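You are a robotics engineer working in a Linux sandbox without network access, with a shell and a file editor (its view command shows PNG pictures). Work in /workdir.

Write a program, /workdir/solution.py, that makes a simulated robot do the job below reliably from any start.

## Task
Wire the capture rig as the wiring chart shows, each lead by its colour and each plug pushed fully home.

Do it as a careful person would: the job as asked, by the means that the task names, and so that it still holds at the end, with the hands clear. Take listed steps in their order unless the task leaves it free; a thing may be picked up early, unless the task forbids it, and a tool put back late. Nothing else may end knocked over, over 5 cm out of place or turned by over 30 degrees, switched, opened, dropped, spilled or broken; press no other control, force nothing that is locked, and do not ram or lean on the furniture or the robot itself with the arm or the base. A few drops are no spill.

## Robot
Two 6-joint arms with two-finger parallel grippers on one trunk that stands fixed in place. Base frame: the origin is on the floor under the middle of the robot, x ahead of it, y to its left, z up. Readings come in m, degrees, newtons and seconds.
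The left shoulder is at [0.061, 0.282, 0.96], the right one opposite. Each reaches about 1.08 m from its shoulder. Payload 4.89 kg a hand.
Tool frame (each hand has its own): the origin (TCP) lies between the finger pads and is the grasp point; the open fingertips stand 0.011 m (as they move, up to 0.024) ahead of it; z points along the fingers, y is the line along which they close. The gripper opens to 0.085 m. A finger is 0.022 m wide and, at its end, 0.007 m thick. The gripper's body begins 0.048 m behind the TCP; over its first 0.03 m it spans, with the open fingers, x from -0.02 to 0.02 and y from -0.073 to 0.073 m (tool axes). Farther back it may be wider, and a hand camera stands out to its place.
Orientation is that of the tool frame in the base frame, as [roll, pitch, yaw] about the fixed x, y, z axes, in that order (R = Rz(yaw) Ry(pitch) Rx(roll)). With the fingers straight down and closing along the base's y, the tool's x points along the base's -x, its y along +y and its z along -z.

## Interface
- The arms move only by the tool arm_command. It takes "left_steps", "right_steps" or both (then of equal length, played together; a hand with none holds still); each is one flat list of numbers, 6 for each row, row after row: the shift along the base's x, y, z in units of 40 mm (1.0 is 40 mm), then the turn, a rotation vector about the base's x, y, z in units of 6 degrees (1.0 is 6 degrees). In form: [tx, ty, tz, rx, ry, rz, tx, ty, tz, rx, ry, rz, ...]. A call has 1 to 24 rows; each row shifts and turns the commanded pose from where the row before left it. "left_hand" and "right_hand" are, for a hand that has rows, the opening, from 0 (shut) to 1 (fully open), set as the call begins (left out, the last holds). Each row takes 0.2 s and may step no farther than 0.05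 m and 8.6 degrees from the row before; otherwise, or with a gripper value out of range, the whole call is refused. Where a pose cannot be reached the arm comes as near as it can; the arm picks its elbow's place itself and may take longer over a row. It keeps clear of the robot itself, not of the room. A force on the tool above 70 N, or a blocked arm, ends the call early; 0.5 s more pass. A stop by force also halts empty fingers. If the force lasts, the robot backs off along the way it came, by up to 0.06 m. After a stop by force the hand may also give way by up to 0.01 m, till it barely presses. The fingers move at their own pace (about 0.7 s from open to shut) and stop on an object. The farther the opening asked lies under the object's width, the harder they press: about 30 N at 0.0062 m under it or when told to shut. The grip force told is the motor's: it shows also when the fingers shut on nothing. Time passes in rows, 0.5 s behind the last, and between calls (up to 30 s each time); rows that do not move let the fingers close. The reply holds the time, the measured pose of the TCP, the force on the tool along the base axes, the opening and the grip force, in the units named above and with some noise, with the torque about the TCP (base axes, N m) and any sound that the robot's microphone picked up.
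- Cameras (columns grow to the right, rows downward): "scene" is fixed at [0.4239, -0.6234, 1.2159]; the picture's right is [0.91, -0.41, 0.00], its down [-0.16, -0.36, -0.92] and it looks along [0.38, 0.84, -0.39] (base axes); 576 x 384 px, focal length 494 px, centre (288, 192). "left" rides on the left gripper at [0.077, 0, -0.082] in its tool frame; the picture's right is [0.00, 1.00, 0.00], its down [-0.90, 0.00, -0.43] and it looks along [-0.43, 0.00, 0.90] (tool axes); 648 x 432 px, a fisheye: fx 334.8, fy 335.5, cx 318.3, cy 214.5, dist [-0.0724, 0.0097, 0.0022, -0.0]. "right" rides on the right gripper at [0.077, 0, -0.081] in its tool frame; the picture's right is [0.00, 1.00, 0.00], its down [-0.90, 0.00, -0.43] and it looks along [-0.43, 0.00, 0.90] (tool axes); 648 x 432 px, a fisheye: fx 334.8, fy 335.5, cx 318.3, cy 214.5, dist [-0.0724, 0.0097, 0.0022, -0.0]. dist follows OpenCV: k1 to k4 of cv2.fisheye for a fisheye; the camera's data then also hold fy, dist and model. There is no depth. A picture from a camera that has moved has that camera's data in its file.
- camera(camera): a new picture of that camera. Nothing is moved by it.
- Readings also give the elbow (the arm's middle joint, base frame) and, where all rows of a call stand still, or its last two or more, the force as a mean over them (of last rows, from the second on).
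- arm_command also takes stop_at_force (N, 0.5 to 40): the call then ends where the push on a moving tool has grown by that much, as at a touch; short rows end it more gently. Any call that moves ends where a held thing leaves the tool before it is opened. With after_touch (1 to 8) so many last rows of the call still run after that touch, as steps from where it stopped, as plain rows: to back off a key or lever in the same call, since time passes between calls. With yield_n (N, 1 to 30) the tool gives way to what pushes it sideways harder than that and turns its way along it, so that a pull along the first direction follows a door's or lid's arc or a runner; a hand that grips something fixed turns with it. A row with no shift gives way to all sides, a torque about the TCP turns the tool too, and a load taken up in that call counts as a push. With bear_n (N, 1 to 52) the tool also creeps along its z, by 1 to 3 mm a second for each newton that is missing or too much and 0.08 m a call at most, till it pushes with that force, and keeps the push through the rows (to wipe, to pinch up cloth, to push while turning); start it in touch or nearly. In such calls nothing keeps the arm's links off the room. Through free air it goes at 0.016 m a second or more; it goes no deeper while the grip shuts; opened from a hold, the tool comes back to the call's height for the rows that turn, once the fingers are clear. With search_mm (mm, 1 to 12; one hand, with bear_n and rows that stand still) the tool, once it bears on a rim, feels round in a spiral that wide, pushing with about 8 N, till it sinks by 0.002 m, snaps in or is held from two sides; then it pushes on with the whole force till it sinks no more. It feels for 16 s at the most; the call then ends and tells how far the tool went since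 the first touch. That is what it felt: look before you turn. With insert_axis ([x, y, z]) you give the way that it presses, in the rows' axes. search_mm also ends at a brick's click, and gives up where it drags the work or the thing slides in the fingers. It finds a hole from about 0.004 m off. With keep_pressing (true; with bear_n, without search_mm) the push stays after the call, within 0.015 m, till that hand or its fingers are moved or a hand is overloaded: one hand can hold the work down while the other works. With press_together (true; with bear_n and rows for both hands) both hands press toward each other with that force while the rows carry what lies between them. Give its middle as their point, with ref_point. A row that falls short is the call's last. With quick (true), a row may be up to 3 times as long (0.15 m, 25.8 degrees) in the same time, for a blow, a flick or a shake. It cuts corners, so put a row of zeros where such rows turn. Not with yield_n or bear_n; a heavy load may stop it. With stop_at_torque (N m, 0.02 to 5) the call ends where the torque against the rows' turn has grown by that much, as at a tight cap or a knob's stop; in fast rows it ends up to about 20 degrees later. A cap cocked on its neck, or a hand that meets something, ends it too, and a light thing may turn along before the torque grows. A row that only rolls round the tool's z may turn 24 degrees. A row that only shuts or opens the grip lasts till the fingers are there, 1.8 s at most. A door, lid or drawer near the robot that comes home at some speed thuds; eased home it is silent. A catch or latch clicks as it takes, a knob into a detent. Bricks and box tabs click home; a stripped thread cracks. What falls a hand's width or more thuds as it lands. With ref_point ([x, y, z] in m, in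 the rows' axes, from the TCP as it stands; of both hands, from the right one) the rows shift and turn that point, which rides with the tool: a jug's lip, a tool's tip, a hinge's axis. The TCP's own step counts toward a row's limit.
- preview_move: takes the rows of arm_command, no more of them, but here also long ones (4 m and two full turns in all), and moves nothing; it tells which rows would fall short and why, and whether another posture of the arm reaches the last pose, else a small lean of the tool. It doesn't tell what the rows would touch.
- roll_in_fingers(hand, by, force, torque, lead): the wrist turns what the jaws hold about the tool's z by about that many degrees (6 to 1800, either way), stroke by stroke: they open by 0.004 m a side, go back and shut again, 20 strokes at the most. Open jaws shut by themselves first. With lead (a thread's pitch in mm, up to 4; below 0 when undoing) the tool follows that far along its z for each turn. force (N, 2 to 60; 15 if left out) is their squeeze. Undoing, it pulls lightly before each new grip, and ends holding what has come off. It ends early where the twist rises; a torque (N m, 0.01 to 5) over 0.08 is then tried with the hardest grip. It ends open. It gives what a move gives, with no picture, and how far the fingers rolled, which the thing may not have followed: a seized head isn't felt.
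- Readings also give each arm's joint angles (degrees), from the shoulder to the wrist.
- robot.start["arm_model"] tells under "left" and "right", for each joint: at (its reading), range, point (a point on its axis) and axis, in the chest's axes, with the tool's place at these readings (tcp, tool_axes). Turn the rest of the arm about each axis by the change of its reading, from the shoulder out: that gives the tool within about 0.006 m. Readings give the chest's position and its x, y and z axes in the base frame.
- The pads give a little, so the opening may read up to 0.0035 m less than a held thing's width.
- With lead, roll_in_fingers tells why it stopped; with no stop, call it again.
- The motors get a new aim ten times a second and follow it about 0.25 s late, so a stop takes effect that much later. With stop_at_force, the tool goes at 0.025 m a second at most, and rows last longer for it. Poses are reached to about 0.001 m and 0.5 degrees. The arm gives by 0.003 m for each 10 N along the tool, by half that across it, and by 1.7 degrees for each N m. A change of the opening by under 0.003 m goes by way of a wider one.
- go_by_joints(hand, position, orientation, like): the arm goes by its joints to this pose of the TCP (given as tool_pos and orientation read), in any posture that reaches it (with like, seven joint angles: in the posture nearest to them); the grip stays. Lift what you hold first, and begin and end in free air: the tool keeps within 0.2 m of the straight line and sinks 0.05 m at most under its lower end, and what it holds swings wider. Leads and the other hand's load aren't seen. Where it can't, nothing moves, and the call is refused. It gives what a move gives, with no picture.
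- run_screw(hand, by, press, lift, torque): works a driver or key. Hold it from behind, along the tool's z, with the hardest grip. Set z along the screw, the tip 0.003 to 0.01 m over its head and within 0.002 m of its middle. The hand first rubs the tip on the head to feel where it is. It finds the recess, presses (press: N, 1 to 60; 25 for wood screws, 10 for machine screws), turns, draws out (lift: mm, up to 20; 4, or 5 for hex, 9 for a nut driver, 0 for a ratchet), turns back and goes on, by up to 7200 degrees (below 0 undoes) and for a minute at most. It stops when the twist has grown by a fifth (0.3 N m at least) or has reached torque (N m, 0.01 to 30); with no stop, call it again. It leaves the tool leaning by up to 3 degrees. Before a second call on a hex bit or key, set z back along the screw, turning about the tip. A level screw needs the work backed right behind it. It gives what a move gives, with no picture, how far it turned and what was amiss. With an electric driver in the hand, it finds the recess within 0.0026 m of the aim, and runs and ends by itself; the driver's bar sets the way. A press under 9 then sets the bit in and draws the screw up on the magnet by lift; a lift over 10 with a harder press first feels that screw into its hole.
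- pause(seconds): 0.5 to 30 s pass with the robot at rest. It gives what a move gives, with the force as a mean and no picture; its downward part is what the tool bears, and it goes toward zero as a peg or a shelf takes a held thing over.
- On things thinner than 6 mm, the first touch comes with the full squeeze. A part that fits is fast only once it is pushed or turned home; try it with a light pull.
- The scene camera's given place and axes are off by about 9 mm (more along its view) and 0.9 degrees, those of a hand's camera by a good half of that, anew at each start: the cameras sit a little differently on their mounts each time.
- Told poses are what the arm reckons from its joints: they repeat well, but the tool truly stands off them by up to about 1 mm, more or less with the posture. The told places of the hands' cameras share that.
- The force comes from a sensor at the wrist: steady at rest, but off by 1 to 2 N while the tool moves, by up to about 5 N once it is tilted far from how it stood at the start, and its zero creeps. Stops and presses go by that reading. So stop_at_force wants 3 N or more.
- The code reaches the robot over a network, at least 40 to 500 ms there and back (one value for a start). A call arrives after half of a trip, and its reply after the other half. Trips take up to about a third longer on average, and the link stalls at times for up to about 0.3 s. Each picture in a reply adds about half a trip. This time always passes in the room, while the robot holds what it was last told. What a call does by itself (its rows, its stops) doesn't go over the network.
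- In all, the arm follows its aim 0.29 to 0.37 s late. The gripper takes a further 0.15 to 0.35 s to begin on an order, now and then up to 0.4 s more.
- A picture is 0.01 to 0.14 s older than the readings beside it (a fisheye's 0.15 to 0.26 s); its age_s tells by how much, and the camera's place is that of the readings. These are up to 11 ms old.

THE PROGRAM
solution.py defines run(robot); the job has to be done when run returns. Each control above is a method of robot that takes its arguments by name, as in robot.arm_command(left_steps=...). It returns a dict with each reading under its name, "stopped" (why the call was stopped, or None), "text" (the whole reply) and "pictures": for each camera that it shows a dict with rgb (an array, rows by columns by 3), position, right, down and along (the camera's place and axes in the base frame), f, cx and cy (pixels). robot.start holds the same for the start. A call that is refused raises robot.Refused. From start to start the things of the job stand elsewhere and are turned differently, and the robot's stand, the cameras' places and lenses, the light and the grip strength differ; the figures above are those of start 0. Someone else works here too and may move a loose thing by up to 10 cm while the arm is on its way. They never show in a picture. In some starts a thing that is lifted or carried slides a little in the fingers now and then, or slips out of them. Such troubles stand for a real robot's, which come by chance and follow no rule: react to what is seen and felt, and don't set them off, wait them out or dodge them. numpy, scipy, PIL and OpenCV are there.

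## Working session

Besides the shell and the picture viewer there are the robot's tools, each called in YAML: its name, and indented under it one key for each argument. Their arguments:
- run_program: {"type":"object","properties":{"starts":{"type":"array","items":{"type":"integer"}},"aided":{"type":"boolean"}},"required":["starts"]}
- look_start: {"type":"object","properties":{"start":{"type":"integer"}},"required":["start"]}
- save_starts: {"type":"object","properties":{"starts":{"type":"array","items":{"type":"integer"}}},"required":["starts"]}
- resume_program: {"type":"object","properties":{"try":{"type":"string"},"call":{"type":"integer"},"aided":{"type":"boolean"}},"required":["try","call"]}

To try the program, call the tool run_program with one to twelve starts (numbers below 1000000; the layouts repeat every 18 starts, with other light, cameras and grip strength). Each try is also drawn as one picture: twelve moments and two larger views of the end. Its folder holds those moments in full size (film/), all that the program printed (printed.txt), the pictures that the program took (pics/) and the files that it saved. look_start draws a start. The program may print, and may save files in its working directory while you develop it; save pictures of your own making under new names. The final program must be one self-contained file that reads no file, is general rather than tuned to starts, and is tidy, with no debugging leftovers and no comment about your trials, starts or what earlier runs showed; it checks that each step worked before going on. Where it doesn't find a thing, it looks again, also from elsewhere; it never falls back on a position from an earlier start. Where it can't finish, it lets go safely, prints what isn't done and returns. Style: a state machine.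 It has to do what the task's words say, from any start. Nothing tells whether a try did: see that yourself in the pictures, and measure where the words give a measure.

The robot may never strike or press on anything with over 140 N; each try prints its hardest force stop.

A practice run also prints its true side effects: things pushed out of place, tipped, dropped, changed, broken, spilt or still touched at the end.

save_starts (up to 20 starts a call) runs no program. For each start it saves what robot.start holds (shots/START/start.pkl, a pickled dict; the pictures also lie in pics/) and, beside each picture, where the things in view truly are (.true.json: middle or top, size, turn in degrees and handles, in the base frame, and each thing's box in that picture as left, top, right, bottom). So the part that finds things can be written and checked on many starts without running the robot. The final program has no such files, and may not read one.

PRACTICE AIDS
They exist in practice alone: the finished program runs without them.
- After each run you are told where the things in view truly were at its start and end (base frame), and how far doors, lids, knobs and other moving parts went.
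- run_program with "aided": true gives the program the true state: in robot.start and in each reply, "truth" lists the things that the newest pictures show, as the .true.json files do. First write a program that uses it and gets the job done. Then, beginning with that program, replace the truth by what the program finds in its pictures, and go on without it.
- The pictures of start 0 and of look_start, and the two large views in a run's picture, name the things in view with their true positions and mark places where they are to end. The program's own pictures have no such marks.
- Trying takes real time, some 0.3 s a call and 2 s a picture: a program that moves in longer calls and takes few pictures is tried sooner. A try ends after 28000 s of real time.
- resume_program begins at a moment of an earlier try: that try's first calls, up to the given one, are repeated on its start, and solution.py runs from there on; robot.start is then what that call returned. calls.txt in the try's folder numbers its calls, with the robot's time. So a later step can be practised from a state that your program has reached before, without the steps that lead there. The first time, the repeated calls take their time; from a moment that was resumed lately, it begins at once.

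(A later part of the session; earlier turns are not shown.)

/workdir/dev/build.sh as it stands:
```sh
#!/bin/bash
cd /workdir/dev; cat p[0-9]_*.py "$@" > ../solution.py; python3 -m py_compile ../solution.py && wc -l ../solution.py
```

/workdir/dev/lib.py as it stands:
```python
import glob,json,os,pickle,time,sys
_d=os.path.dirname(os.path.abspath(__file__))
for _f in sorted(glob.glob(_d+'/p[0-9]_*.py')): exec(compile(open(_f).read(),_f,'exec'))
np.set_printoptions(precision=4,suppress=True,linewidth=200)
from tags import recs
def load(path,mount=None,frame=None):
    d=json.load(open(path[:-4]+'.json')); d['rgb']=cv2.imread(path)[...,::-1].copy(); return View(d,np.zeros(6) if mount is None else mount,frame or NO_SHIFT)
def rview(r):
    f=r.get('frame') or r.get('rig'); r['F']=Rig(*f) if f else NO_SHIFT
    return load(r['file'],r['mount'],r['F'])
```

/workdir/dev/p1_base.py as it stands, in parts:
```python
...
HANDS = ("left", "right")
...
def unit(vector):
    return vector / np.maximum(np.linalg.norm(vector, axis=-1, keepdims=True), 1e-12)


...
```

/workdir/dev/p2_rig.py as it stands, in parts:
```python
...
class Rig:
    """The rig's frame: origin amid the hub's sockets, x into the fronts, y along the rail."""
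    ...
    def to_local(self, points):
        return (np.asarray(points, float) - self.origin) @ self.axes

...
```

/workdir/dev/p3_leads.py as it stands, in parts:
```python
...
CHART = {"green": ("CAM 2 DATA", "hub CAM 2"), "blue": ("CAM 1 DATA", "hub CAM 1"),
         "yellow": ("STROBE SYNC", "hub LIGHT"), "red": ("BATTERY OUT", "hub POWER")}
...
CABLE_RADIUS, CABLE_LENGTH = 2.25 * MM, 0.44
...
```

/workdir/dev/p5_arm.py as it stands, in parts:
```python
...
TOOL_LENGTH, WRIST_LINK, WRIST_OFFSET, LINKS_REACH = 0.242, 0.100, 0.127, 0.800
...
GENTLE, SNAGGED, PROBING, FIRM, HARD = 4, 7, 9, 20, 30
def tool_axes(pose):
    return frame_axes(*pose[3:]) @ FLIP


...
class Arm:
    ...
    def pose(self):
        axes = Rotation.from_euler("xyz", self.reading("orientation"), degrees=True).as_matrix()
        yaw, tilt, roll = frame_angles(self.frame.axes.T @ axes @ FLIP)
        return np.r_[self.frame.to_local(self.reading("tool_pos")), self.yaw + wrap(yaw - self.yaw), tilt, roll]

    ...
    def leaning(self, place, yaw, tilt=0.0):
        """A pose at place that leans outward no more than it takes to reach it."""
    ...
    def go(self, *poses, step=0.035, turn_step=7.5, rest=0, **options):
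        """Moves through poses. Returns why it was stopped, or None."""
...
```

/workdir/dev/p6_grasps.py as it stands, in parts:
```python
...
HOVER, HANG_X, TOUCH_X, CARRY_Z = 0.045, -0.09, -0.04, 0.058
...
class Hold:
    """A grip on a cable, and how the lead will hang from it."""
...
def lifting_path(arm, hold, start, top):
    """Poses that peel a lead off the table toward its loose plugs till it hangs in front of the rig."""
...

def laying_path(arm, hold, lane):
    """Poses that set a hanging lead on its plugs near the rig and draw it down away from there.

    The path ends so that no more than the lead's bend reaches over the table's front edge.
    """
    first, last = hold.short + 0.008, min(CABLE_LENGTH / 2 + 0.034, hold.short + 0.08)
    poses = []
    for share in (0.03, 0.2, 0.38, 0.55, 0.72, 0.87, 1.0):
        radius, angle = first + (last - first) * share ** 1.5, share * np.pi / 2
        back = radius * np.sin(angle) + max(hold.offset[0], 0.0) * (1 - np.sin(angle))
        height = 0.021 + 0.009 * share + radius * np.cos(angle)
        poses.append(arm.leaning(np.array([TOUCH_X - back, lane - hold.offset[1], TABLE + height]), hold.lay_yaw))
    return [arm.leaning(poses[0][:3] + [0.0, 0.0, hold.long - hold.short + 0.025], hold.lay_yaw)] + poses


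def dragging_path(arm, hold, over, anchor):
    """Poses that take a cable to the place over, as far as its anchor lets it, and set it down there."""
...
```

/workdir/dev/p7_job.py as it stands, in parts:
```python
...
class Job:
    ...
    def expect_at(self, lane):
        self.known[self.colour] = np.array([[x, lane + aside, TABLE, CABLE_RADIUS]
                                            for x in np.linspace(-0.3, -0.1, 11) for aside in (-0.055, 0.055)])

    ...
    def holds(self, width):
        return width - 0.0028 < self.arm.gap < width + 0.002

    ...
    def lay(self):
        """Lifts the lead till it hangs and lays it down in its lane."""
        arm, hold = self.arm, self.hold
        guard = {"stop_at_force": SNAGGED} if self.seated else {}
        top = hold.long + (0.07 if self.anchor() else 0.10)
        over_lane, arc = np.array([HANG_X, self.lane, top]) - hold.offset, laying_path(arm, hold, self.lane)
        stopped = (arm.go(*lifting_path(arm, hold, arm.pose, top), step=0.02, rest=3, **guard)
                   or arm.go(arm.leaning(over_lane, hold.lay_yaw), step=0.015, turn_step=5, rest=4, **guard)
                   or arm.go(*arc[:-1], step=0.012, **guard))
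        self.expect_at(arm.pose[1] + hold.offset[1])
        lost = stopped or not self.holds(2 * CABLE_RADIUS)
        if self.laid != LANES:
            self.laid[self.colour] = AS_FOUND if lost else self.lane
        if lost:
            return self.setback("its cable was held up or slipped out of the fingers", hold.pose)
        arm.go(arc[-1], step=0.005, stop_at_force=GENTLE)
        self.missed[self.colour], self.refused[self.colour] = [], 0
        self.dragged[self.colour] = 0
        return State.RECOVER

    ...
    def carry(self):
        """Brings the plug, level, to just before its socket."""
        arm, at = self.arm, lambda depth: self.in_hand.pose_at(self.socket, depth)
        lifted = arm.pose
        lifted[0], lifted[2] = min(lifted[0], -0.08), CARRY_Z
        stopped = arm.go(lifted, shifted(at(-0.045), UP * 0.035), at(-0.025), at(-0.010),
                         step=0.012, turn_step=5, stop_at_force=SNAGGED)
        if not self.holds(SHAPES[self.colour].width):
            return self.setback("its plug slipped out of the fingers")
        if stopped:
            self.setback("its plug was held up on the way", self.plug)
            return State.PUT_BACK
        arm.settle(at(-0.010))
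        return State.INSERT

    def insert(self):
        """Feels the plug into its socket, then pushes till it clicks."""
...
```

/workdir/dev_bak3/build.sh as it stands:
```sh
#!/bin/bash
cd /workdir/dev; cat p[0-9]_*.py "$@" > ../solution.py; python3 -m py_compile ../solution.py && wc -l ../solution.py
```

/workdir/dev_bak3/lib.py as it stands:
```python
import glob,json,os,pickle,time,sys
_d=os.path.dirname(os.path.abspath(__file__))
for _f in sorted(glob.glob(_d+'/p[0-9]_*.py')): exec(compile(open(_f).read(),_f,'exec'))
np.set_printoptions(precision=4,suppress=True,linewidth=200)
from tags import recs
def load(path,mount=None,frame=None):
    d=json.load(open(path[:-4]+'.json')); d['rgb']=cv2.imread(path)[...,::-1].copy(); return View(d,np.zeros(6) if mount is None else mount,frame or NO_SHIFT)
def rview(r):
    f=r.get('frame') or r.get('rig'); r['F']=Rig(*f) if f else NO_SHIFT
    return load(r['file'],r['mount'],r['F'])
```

```bash
cd /workdir && ls runs | grep ^018 && cmp solution.py runs/018_start2016/solution.py && echo same && grep -c ERROR runs/018_*/log.txt; grep -n "SHORT" runs/018_*/log.txt | cut -c1-220 | head -20; grep -n "SETBACK\|^\[" runs/018_start300010/log.txt | cut -c1-190 | sed -n 1,200p | grep -n -i "red\|SETBACK\|drag\|lay " | head -40
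```

```text
018_start2016
018_start2017
018_start2018
018_start2021
018_start2022
018_start2027
018_start300010
018_start300014
018_start300016
018_start300019
018_start300021
018_start300023
same
runs/018_start2016/log.txt:0
runs/018_start2017/log.txt:0
runs/018_start2018/log.txt:0
runs/018_start2021/log.txt:0
runs/018_start2022/log.txt:0
runs/018_start2027/log.txt:0
runs/018_start300010/log.txt:0
runs/018_start300014/log.txt:0
runs/018_start300016/log.txt:0
runs/018_start300019/log.txt:0
runs/018_start300021/log.txt:0
runs/018_start300023/log.txt:0
runs/018_start300019/log.txt:36:    SHORT 86 [ -0.09    -0.1445   0.3877 -90.      26.9727  29.5377] [ -0.025    0.1452  -0.0007  70.3748  -9.0727 -28.1377]
5:14:[40-45 t=83 cpu=0.1] take_cable right -> LAY (array([ -0.2181,  -0.309 ,  -0.0239, -27.2935,  -0.    ,   0.    ]), 0.004)
6:15:[45-52 t=110 cpu=0.1] lay right -> RECOVER 
11:24:[60-64 t=139 cpu=0.1] take_cable right -> LAY (array([-0.1937, -0.2286,  0.02  , 61.7065, -0.1   , -0.1   ]), 0.0032)
12:25:[64-69 t=163 cpu=0.1] lay right -> RECOVER 
17:35:[78-83 t=195 cpu=0.2] take_cable left -> LAY (array([-0.193 ,  0.29  , -0.0257, 29.6211, -0.3   , -0.1   ]), 0.0036)
18:36:[83-88 t=220 cpu=0.1] lay left -> RECOVER 
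20:38:[90-90 t=224 cpu=0.0] choose left -> FIND ('red', 0.3)
23:45:[96-100 t=248 cpu=0.1] take_cable left -> LAY (array([ -0.3096,   0.2913,  -0.0767, -54.8789,  -0.    ,  -0.4   ]), 0.0032)
24:46:[100-107 t=279 cpu=0.1] lay left -> RECOVER 
29:55:[116-120 t=310 cpu=0.1] take_cable right -> LAY (array([-0.2962, -0.4804, -0.0373, 81.3065, -0.2   , -0.1   ]), 0.0032)
30:56:[120-127 t=341 cpu=0.1] lay right -> RECOVER 
74:142:[248-248 t=629 cpu=0.0] choose right -> FIND ('red', None)
76:147:  SETBACK red no plug lies ready to be taken; laying it anew
79:153:  SETBACK red the fingers met something over its cable
82:156:[260-260 t=658 cpu=0.0] choose left -> FIND ('red', None)
84:161:  SETBACK red no plug lies ready to be taken; laying it anew
87:166:[266-270 t=683 cpu=0.1] take_cable left -> DRAG (array([-0.2122,  0.2663, -0.0184, 16.3211,  0.1   , -0.    ]), 0.0036)
88:167:  SETBACK red it lay awkwardly and was drawn aside
89:168:[270-272 t=694 cpu=0.0] drag left -> RECOVER 
91:170:[274-274 t=698 cpu=0.0] choose left -> FIND ('red', None)
93:175:  SETBACK red no plug lies ready to be taken; laying it anew
96:180:[280-284 t=721 cpu=0.1] take_cable left -> DRAG (array([-0.1223,  0.3679, -0.0073, 13.6211,  0.3   , -0.2   ]), 0.0036)
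97:181:  SETBACK red it lay awkwardly and was drawn aside
98:182:[284-287 t=736 cpu=0.0] drag left -> RECOVER 
100:184:[289-289 t=741 cpu=0.0] choose left -> FIND ('red', None)
107:198:[308-308 t=790 cpu=0.0] choose left -> FIND ('red', None)
114:212:[329-329 t=838 cpu=0.0] choose left -> INSPECT ('red', None)
```

View /workdir/runs/018_start300010/film.png

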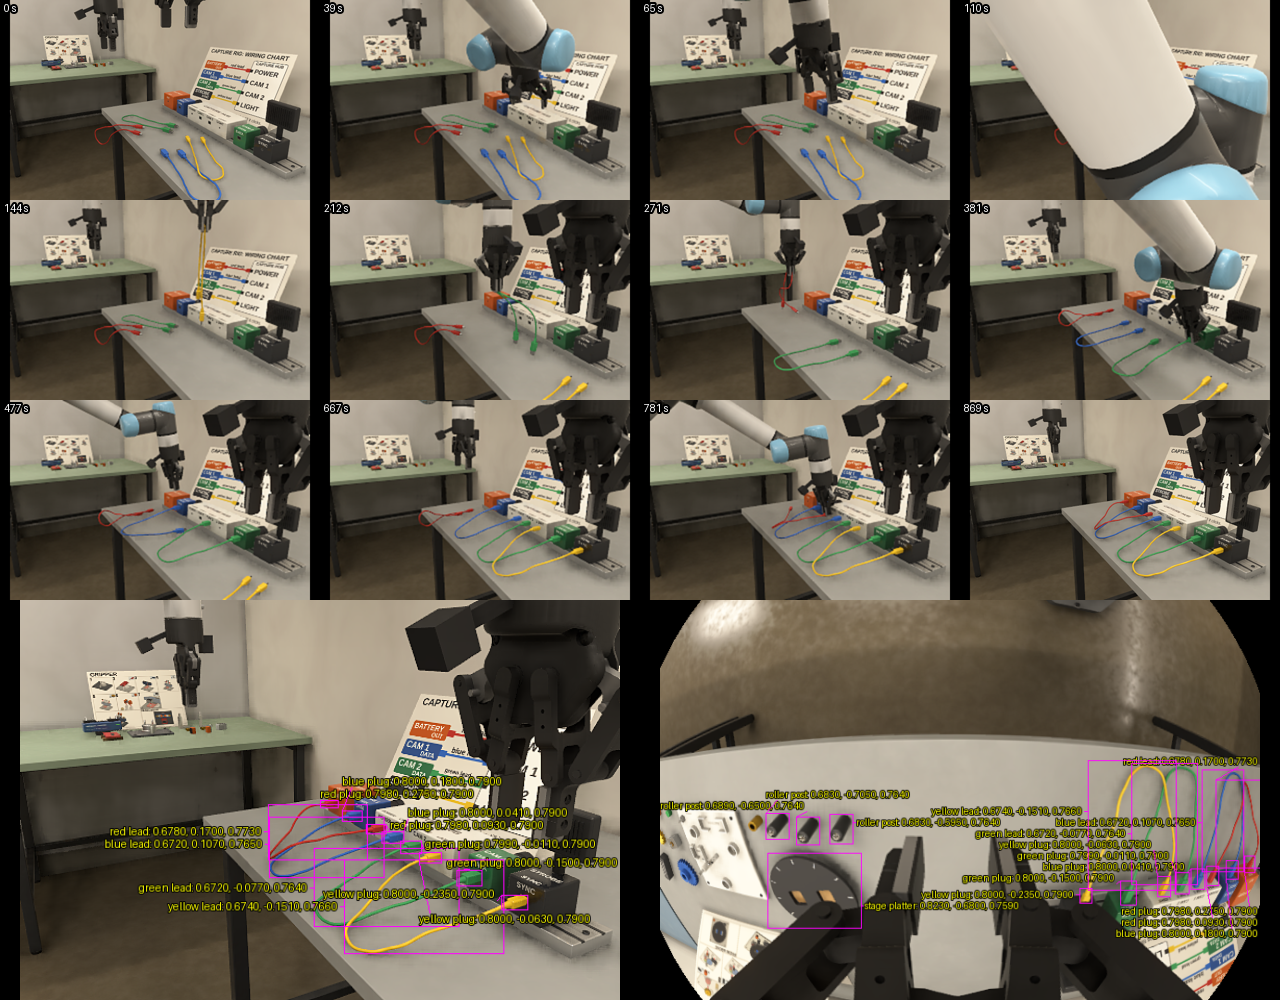

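```bash
cd /workdir && sed -n 25,75p runs/018_start300019/log.txt | cut -c1-330; sed -n 82,92p runs/018_start300019/calls.txt | cut -c1-400
```

```text
[59-64 t=118 cpu=0.1] take_cable right -> LAY (array([ -0.1023,  -0.2819,  -0.0244, -21.3669,   0.2   ,   0.1   ]), 0.0037)
[64-70 t=142 cpu=0.1] lay right -> RECOVER 
[70-72 t=146 cpu=0.0] recover right -> CHOOSE 
[72-72 t=146 cpu=0.0] choose right -> FIND ('red', -0.09)
    scan 0.196 rec 24
      {'green': 538, 'blue': 0, 'yellow': 11, 'red': 467}
[72-79 t=157 cpu=1.9] find left -> PLAN_CABLE ([array([  -0.2281,    0.1089,   -0.044 , -136.3063,    0.    ,    4.2654]), array([  -0.1649,    0.0908,   -0.044 , -115.0478,    0.    ,    1.8967])], [])
    cable_path (60, array([-0.1988,  0.137 , -0.044 ]), array([-0.1615,  0.0985, -0.0429]), array([0.    , 0.5561]))
[79-79 t=157 cpu=0.1] plan_cable left -> TAKE_CABLE (array([-0.1031,  0.2423,  0.0113, 57.7565,  0.    ,  0.    ]), 0.152, 0.288, -90, array([-0.    ,  0.0545]), np.True_, -0.09, array([-0.12  ,  0.1423,  0.025 ]))
    cable_shift [-0.0013  0.0008  0.    ]
[79-83 t=169 cpu=0.2] take_cable left -> LAY (array([-0.1034,  0.2434,  0.0115, 57.7748,  0.1   ,  0.    ]), 0.0031)
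    SHORT 86 [ -0.09    -0.1445   0.3877 -90.      26.9727  29.5377] [ -0.025    0.1452  -0.0007  70.3748  -9.0727 -28.1377]
[83-90 t=197 cpu=0.1] lay left -> RECOVER 
[90-92 t=201 cpu=0.0] recover left -> CHOOSE 
[92-92 t=201 cpu=0.0] choose left -> FIND ('green', 0.09)
    scan 0.165 rec 28
      {'green': 555, 'blue': 0, 'yellow': 8, 'red': 336}
[92-98 t=210 cpu=1.9] find left -> PLAN_CABLE ([array([ -0.106 ,   0.0294,  -0.043 , -75.2221,   0.    ,  10.1638]), array([ -0.034 ,   0.0862,  -0.043 , -41.5859,   0.    ,   4.7594])], [])
    cable_path (59, array([-0.1162,  0.0679, -0.043 ]), array([-0.0398,  0.0912, -0.041 ]), array([0.  , 0.47]))
[98-98 t=210 cpu=0.1] plan_cable left -> TAKE_CABLE (array([ -0.1772,   0.2443,   0.0237, -50.8575,   0.    ,   0.    ]), 0.191, 0.249, 90, array([0.    , 0.0746]), np.True_, 0.09, array([-0.12  ,  0.1443,  0.025 ]))
    cable_shift [-0.0008 -0.0006 -0.    ]
[98-102 t=221 cpu=0.1] take_cable left -> LAY (array([ -0.1782,   0.244 ,   0.0235, -51.0252,   0.1   ,  -0.1   ]), 0.0037)
[102-108 t=248 cpu=0.1] lay left -> RECOVER 
[108-110 t=252 cpu=0.0] recover left -> CHOOSE 
[110-110 t=252 cpu=0.0] choose left -> FIND ('red', 0.3)
    scan -0.101 rec 32
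      {'green': 633, 'blue': 348, 'yellow': 578, 'red': 657}
[110-117 t=264 cpu=1.9] find right -> PLAN_CABLE ([array([-0.1047, -0.0515, -0.044 , 29.2926,  0.    , -1.444 ]), array([-0.0565, -0.1839, -0.044 ,  2.6069,  0.    , -4.4925])], [])
    cable_path (58, array([-0.0971, -0.1857, -0.044 ]), array([-0.1113, -0.055 , -0.0433]), array([0.    , 0.4718]))
[117-117 t=264 cpu=0.1] plan_cable right -> TAKE_CABLE (array([ -0.2967,  -0.1955,  -0.0478, -68.7293,   0.    ,   0.    ]), 0.219, 0.221, -90, array([-0.    ,  0.0034]), np.True_, 0.09, array([-0.12  , -0.0955,  0.025 ]))
    cable_shift [0. 0. 0.]
[117-121 t=276 cpu=0.1] take_cable right -> LAY (array([ -0.2963,  -0.1954,  -0.0481, -68.9669,  -0.3   ,   0.1   ]), 0.0031)
[121-127 t=301 cpu=0.1] lay right -> RECOVER 
[127-129 t=304 cpu=0.0] recover right -> CHOOSE 
[129-129 t=304 cpu=0.0] choose right -> FIND ('green', -0.09)
    scan 0.031 rec 36
      {'green': 488, 'blue': 61, 'yellow': 167, 'red': 656}
[129-136 t=316 cpu=1.8] find left -> PLAN_CABLE ([array([-0.0983,  0.0879, -0.043 ,  9.6275,  0.    ,  4.1329]), array([-0.0607,  0.0739, -0.043 , 15.7852,  0.    , -4.8789])], [])
    cable_path (24, array([-0.099 ,  0.0631, -0.043 ]), array([-0.2706, -0.023 , -0.0513]), array([0.    , 0.1954]))
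[136-137 t=323 cpu=0.1] plan_cable right -> TAKE_CABLE (array([-0.2642, -0.0229, -0.0282,  8.5305,  0.    ,  0.    ]), 0.189, 0.251, -90, array([ 0.    , -0.0693]), np.True_, -0.09, array([-0.12  , -0.1229,  0.025 ]))
    cable_shift [ 0.0001 -0.0005 -0.    ]
[137-141 t=333 cpu=0.1] take_cable right -> LAY (array([-0.2641, -0.0231, -0.0285,  8.5331, -0.1   ,  0.    ]), 0.0037)
[141-147 t=358 cpu=0.1] lay right -> RECOVER 
[147-149 t=362 cpu=0.0] recover right -> CHOOSE 
[149-149 t=362 cpu=0.0] choose right -> FIND ('red', 0.3)
    scan 0.084 rec 40
      {'green': 598, 'blue': 20, 'yellow': 114, 'red': 642}
[149-156 t=374 cpu=1.7] find left -> PLAN_CABLE ([array([-0.0631,  0.115 , -0.044 ,  0.7457,  0.    , -2.7984]), array([ -0.1311,  -0.0142,  -0.044 , -20.8215,   0.    ,  -2.9042])], [])
    cable_path (59, array([-0.169 ,  0.0003, -0.044 ]), array([-0.0702,  0.1149, -0.0436]), array([0.    , 0.4727]))
[156-156 t=374 cpu=0.1] plan_cable left -> TAKE_CABLE (array([-0.3086,  0.1196, -0.0573, 57.5184,  0.    ,  0.    ]), 0.22, 0.22, 90, array([0.    , 0.0076]), np.True_, 0.3, array([-0.12  ,  0.2196,  0.025 ]))
    cable_shift [-0.  0.  0.]
82 167.0 s arm_command
83 169.1 s arm_command
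84 174.7 s arm_command
85 177.2 s arm_command
86 181.1 s arm_command
87 186.7 s arm_command
88 192.2 s arm_command
89 194.1 s arm_command
90 196.9 s arm_command
91 198.8 s arm_command
92 200.9 s arm_command
```

```bash
cd /workdir && grep -n "SHORT" runs/01[2357]_*/log.txt | cut -c1-200 | head -30
```

```text
runs/015_start74/log.txt:93:    SHORT 152 [ -0.09     0.078    0.3218 -90.      -3.6711   4.7458] [ 0.002  -0.0026 -0.0005 -0.003  -0.4289 -0.0458]
runs/015_start82/log.txt:224:    SHORT 323 [-0.0287  0.2596  0.1     0.0431  9.5    -0.2   ] [ 0.0001  0.002  -0.0022  0.      0.2    -0.    ]
```

```bash
cd /workdir && cat runs/01[2378]_*/printed.txt | sed 's/^[a-z]* lead: //' | sort | uniq -c | sort -rn; grep -B4 "SETBACK.*held up" runs/01[23578]_*/log.txt | grep -v FAULT | cut -c1-260 | head -40
```

```text
     49 no plug lies ready to be taken; laying it anew
     45 All eight plugs are home.
      5 no place to take its cable
      3 no plug is fully home in BATTERY OUT
      3 it lay awkwardly and was drawn aside
      2 no plug is fully home in hub POWER
      2 Not done: the red lead is not plugged into hub POWER.
      1 the fingers missed its plug
      1 the fingers met something over its cable
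      1 no plug is fully home in hub CAM 2
      1 its plug would not go into STROBE SYNC
      1 Not done: the red lead is not plugged into BATTERY OUT.
      1 
numpy/_core/fromnumeric.py:3860: RuntimeWarning: Mean of empty slice.
      1 
numpy/_core/_methods.py:144: RuntimeWarning: invalid value encountered in scalar divide
      1   return _methods._mean(a, axis=axis, dtype=dtype,
      1   ret = ret.dtype.type(ret / rcount)
runs/015_start73/log.txt-    cable_shift [-0.  0.  0.]
runs/015_start73/log.txt-[117-121 t=300 cpu=0.1] take_cable right -> LAY (array([-0.2961, -0.4929, -0.0374, 84.3189, -0.2   ,  0.2   ]), 0.0033)
runs/015_start73/log.txt-    call 126 stop:  | heard thud, thud [-0.109  -0.0303  0.3222 88.8189  3.     -3.7   ] gap 0.0352 F [-0.5, 0.3, -0.1]
runs/015_start73/log.txt:  SETBACK blue its cable was held up or slipped out of the fingers
--
runs/015_start74/log.txt-    cable_shift [-0.  0.  0.]
runs/015_start74/log.txt-    call 131 stop: stopped in row 20 (left hand): the force on the tool changed by as much as was asked; the commanded pose now l | heard  [-0.228   0.3523 -0.0257 29.5768  0.2    -0.2   ] gap 0.0137 F [0.2, -0.7, 0.8]
runs/015_start74/log.txt-[128-133 t=266 cpu=0.1] take_cable left -> LAY (array([-0.2282,  0.3522, -0.0247, 29.5768,  0.3   , -0.2   ]), 0.0034)
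runs/015_start74/log.txt:  SETBACK red its cable was held up or slipped out of the fingers
--
runs/015_start74/log.txt-    cable_shift [0. 0. 0.]
runs/015_start74/log.txt-    call 326 stop: stopped in row 20 (left hand): the force on the tool changed by as much as was asked; the commanded pose now l | heard  [ -0.1056   0.2058  -0.0257 -18.2232   0.2      0.1   ] gap 0.0133 F [0.0, 0.4, 1.4]
runs/015_start74/log.txt-[323-328 t=698 cpu=0.1] take_cable left -> LAY (array([ -0.1057,   0.2055,  -0.0248, -18.2232,   0.2   ,   0.2   ]), 0.0042)
runs/015_start74/log.txt:  SETBACK red its cable was held up or slipped out of the fingers
--
runs/015_start74/log.txt-[339-339 t=724 cpu=0.1] plan_cable left -> TAKE_CABLE (array([ -0.1495,   0.2807,  -0.0194, -25.3848,   0.    ,   0.    ]), 0.109, 0.109, 0, array([0.075, 0.   ]), np.True_, 0.2225)
runs/015_start74/log.txt-    cable_shift [0. 0. 0.]
runs/015_start74/log.txt-[339-343 t=735 cpu=0.1] take_cable left -> LAY (array([ -0.1502,   0.2807,  -0.0191, -25.0232,   0.1   ,  -0.    ]), 0.003)
runs/015_start74/log.txt-    call 344 stop: stopped in row 9 (left hand): the force on the tool changed by as much as was asked; the commanded pose now li | heard  [ -0.126    0.2802   0.0964 -25.0232   0.1      0.1   ] gap 0.003 F [2.0, -0.7, -2.1]
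runs/015_start74/log.txt:  SETBACK red its cable was held up or slipped out of the fingers
--
runs/015_start74/log.txt-[351-351 t=750 cpu=0.1] plan_cable left -> TAKE_CABLE (array([ -0.15  ,   0.2763,   0.0064, -24.4932,   0.    ,   0.    ]), 0.128, 0.128, 0, array([0.075, 0.   ]), np.True_, 0.11937499999999998)
runs/015_start74/log.txt-    cable_shift [0.0002 0.0005 0.    ]
runs/015_start74/log.txt-[351-355 t=762 cpu=0.1] take_cable left -> LAY (array([ -0.1484,   0.2771,   0.0059, -24.4232,  -0.    ,   0.2   ]), 0.0034)
runs/015_start74/log.txt-    call 356 stop: stopped in row 5 (left hand): the force on the tool changed by as much as was asked; the commanded pose now li | heard  [ -0.1349   0.2762   0.0716 -24.3232  -0.       0.2   ] gap 0.0034 F [4.1, 0.0, -2.0]
runs/015_start74/log.txt:  SETBACK red its cable was held up or slipped out of the fingers
--
runs/015_start74/log.txt-[364-364 t=776 cpu=0.1] plan_cable left -> TAKE_CABLE (array([-0.1472,  0.2421,  0.0123, 26.8026,  0.    ,  0.    ]), 0.134, 0.134, 0, array([0.075, 0.   ]), np.True_, 0.28812499999999996)
runs/015_start74/log.txt-    cable_shift [-0.  0.  0.]
runs/015_start74/log.txt-[364-368 t=787 cpu=0.1] take_cable left -> LAY (array([-0.147 ,  0.2423,  0.0126, 26.6768,  0.1   , -0.1   ]), 0.003)
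runs/015_start74/log.txt:  SETBACK red its cable was held up or slipped out of the fingers
--
runs/015_start78/log.txt-    call 122 stop: stopped in row 20 (left hand): the force on the tool changed by as much as was asked; the commanded pose now l | heard  [ -0.126    0.2856  -0.0263 -11.9794   0.1      0.    ] gap 0.0132 F [0.5, 0.0, 0.8]
runs/015_start78/log.txt-[119-124 t=270 cpu=0.1] take_cable left -> LAY (array([ -0.126 ,   0.2858,  -0.0248, -12.0794,  -0.2   ,   0.1   ]), 0.0036)
runs/015_start78/log.txt-    call 129 stop:  | heard thud [-0.0907  0.3013  0.3224 89.9206 -0.     -0.2   ] gap 0.0356 F [0.0, 0.1, 0.0]
runs/015_start78/log.txt:  SETBACK red its cable was held up or slipped out of the fingers
--
runs/015_start80/log.txt-    cable_shift [-0.  0.  0.]
runs/015_start80/log.txt-    call 43 stop: stopped in row 20 (right hand): the force on the tool changed by as much as was asked; the commanded pose now  | heard  [-0.0545 -0.3658 -0.0257 15.6998 -0.2     0.1   ] gap 0.0127 F [-0.4, -0.2, 0.9]
runs/015_start80/log.txt-[40-45 t=67 cpu=0.1] take_cable right -> LAY (array([-0.0545, -0.366 , -0.0245, 15.7998, -0.2   ,  0.1   ]), 0.0041)
```

```bash
cd /workdir && python3 - <<'E'
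def edit(p, pairs):
    s=open(p).read()
    for a,b in pairs:
        assert s.count(a)==1,(p,a,s.count(a))
        s=s.replace(a,b)
    open(p,'w').write(s)
edit('dev/p5_arm.py',[
('''            if stopped:
                return stopped
        return None
''','''            if stopped or np.linalg.norm(self.pose[:3] - part[-1][:3]) > 0.04:
                return stopped or "out of reach"
        return None
'''),
])
edit('dev/p6_grasps.py',[
('''def laying_path(arm, hold, lane):
''','''def carrying_path(arm, hold, start, lane, top):
    """Poses that take a hanging lead over its lane and turn its plugs toward the rig."""
    end = np.r_[[HANG_X, lane, top] - hold.offset, hold.lay_yaw]
    return [arm.leaning(on_way[:3], on_way[3]) for on_way in np.linspace(start[:4], end, 5)[1:]]


def laying_path(arm, hold, lane):
'''),
])
edit('dev/p7_job.py',[
('''        over_lane, arc = np.array([HANG_X, self.lane, top]) - hold.offset, laying_path(arm, hold, self.lane)
        stopped = (arm.go(*lifting_path(arm, hold, arm.pose, top), step=0.02, rest=3, **guard)
                   or arm.go(arm.leaning(over_lane, hold.lay_yaw), step=0.015, turn_step=5, rest=4, **guard)
                   or arm.go(*arc[:-1], step=0.012, **guard))
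        self.expect_at(arm.pose[1] + hold.offset[1])
        lost = stopped or not self.holds(2 * CABLE_RADIUS)
''','''        lift, arc = lifting_path(arm, hold, arm.pose, top), laying_path(arm, hold, self.lane)
        across = carrying_path(arm, hold, lift[-1], self.lane, top)
        stopped = (arm.go(*lift, step=0.02, rest=3, **guard)
                   or arm.go(*across, step=0.015, turn_step=5, rest=4, **guard)
                   or arm.go(*arc[:-1], step=0.012, **guard))
        lost = stopped or not self.holds(2 * CABLE_RADIUS)
        if stopped and self.holds(2 * CABLE_RADIUS):
            down = dragging_path(arm, hold, (-0.14, arm.pose[1], 0.0), self.anchor())[-1]
            arm.go(down, step=0.005, stop_at_force=SNAGGED)
        self.expect_at(arm.pose[1] + hold.offset[1])
'''),
])
E
cat > dev/t21.py <<'E'
import sys; sys.path.insert(0,'/workdir/dev')
from lib import *
# reachability of the interpolated traverse, old and new, for every recorded lay
class A(Arm):
    def __init__(s,name,frame):
        s.name=name; s.side=1.0 if name=='left' else -1.0; s.frame=frame; s.shoulder=SH[name]
st=pickle.load(open('runs/018_start300019/states.pkl','rb')); d=pickle.loads(st[0])
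SH={h:np.array([0,0,0.96])+d['model'][h]['point'][0] for h in HANDS}
def margin(arm,pose):
    along = tool_axes(pose)[:, 2]
    wrist = pose[:3] - TOOL_LENGTH * along - arm.frame.to_local(arm.shoulder)
    outward = unit(wrist * [1, 1, 0]); link = WRIST_LINK * unit(outward - (outward @ along) * along)
    level = np.sqrt(max(wrist[0] ** 2 + wrist[1] ** 2 - WRIST_OFFSET ** 2, 0.0)) - link @ outward
    return np.hypot(level, wrist[2] - link[2])
def worst(arm,ps): return max(margin(arm,p) for a,b in zip(ps,ps[1:]) for p in np.linspace(a,b,10))
out=[]
for run in sorted(glob.glob('runs/01[578]_*')):
    for b in pickle.load(open(run+'/states.pkl','rb')):
        try: d=pickle.loads(b)
        except Exception as e: continue
        if d['state']!='LAY': continue
        m,o,y,_=d['arms'][d['arm']]; arm=A(d['arm'],Rig(o,y)); h=Hold(**d['hold']); j=d['job']
        anchor=any(s in j['seated'] for s in CHART[j['colour']]); top=h.long+(0.07 if anchor else 0.10)
        lift=lifting_path(arm,h,h.pose,top); new=carrying_path(arm,h,lift[-1],j['lane'],top); arc=laying_path(arm,h,j['lane'])
        out.append((worst(arm,[lift[-1],new[-1]]),worst(arm,[lift[-1]]+new),worst(arm,[h.pose]+lift),worst(arm,[new[-1]]+arc),run,d['call'],new[-1]))
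print(len(out))
for k in range(4):
    print(k,[ (round(o[k],3),o[4][9:],o[5]) for o in sorted(out,key=lambda o:-o[k])[:6]])
E
python3 dev/t21.py
```

```text
220
0 [(np.float64(0.832), 'start300019', 83), (np.float64(0.807), 'start300019', 102), (np.float64(0.805), 'start85', 97), (np.float64(0.8), 'start87', 140), (np.float64(0.8), 'start72', 123), (np.float64(0.8), 'start2027', 122)]
1 [(np.float64(0.804), 'start300019', 83), (np.float64(0.803), 'start82', 354), (np.float64(0.8), 'start87', 140), (np.float64(0.8), 'start72', 123), (np.float64(0.8), 'start82', 79), (np.float64(0.8), 'start2027', 122)]
2 [(np.float64(0.8), 'start87', 140), (np.float64(0.8), 'start1023', 122), (np.float64(0.799), 'start82', 385), (np.float64(0.799), 'start1021', 119), (np.float64(0.78), 'start87', 121), (np.float64(0.777), 'start300019', 83)]
3 [(np.float64(0.802), 'start300019', 83), (np.float64(0.8), 'start2016', 123), (np.float64(0.8), 'start87', 121), (np.float64(0.8), 'start72', 123), (np.float64(0.8), 'start500020', 121), (np.float64(0.8), 'start2027', 122)]
```

```bash
cd /workdir && dev/build.sh debug.py stress.py
```

```text
1582 ../solution.py
```

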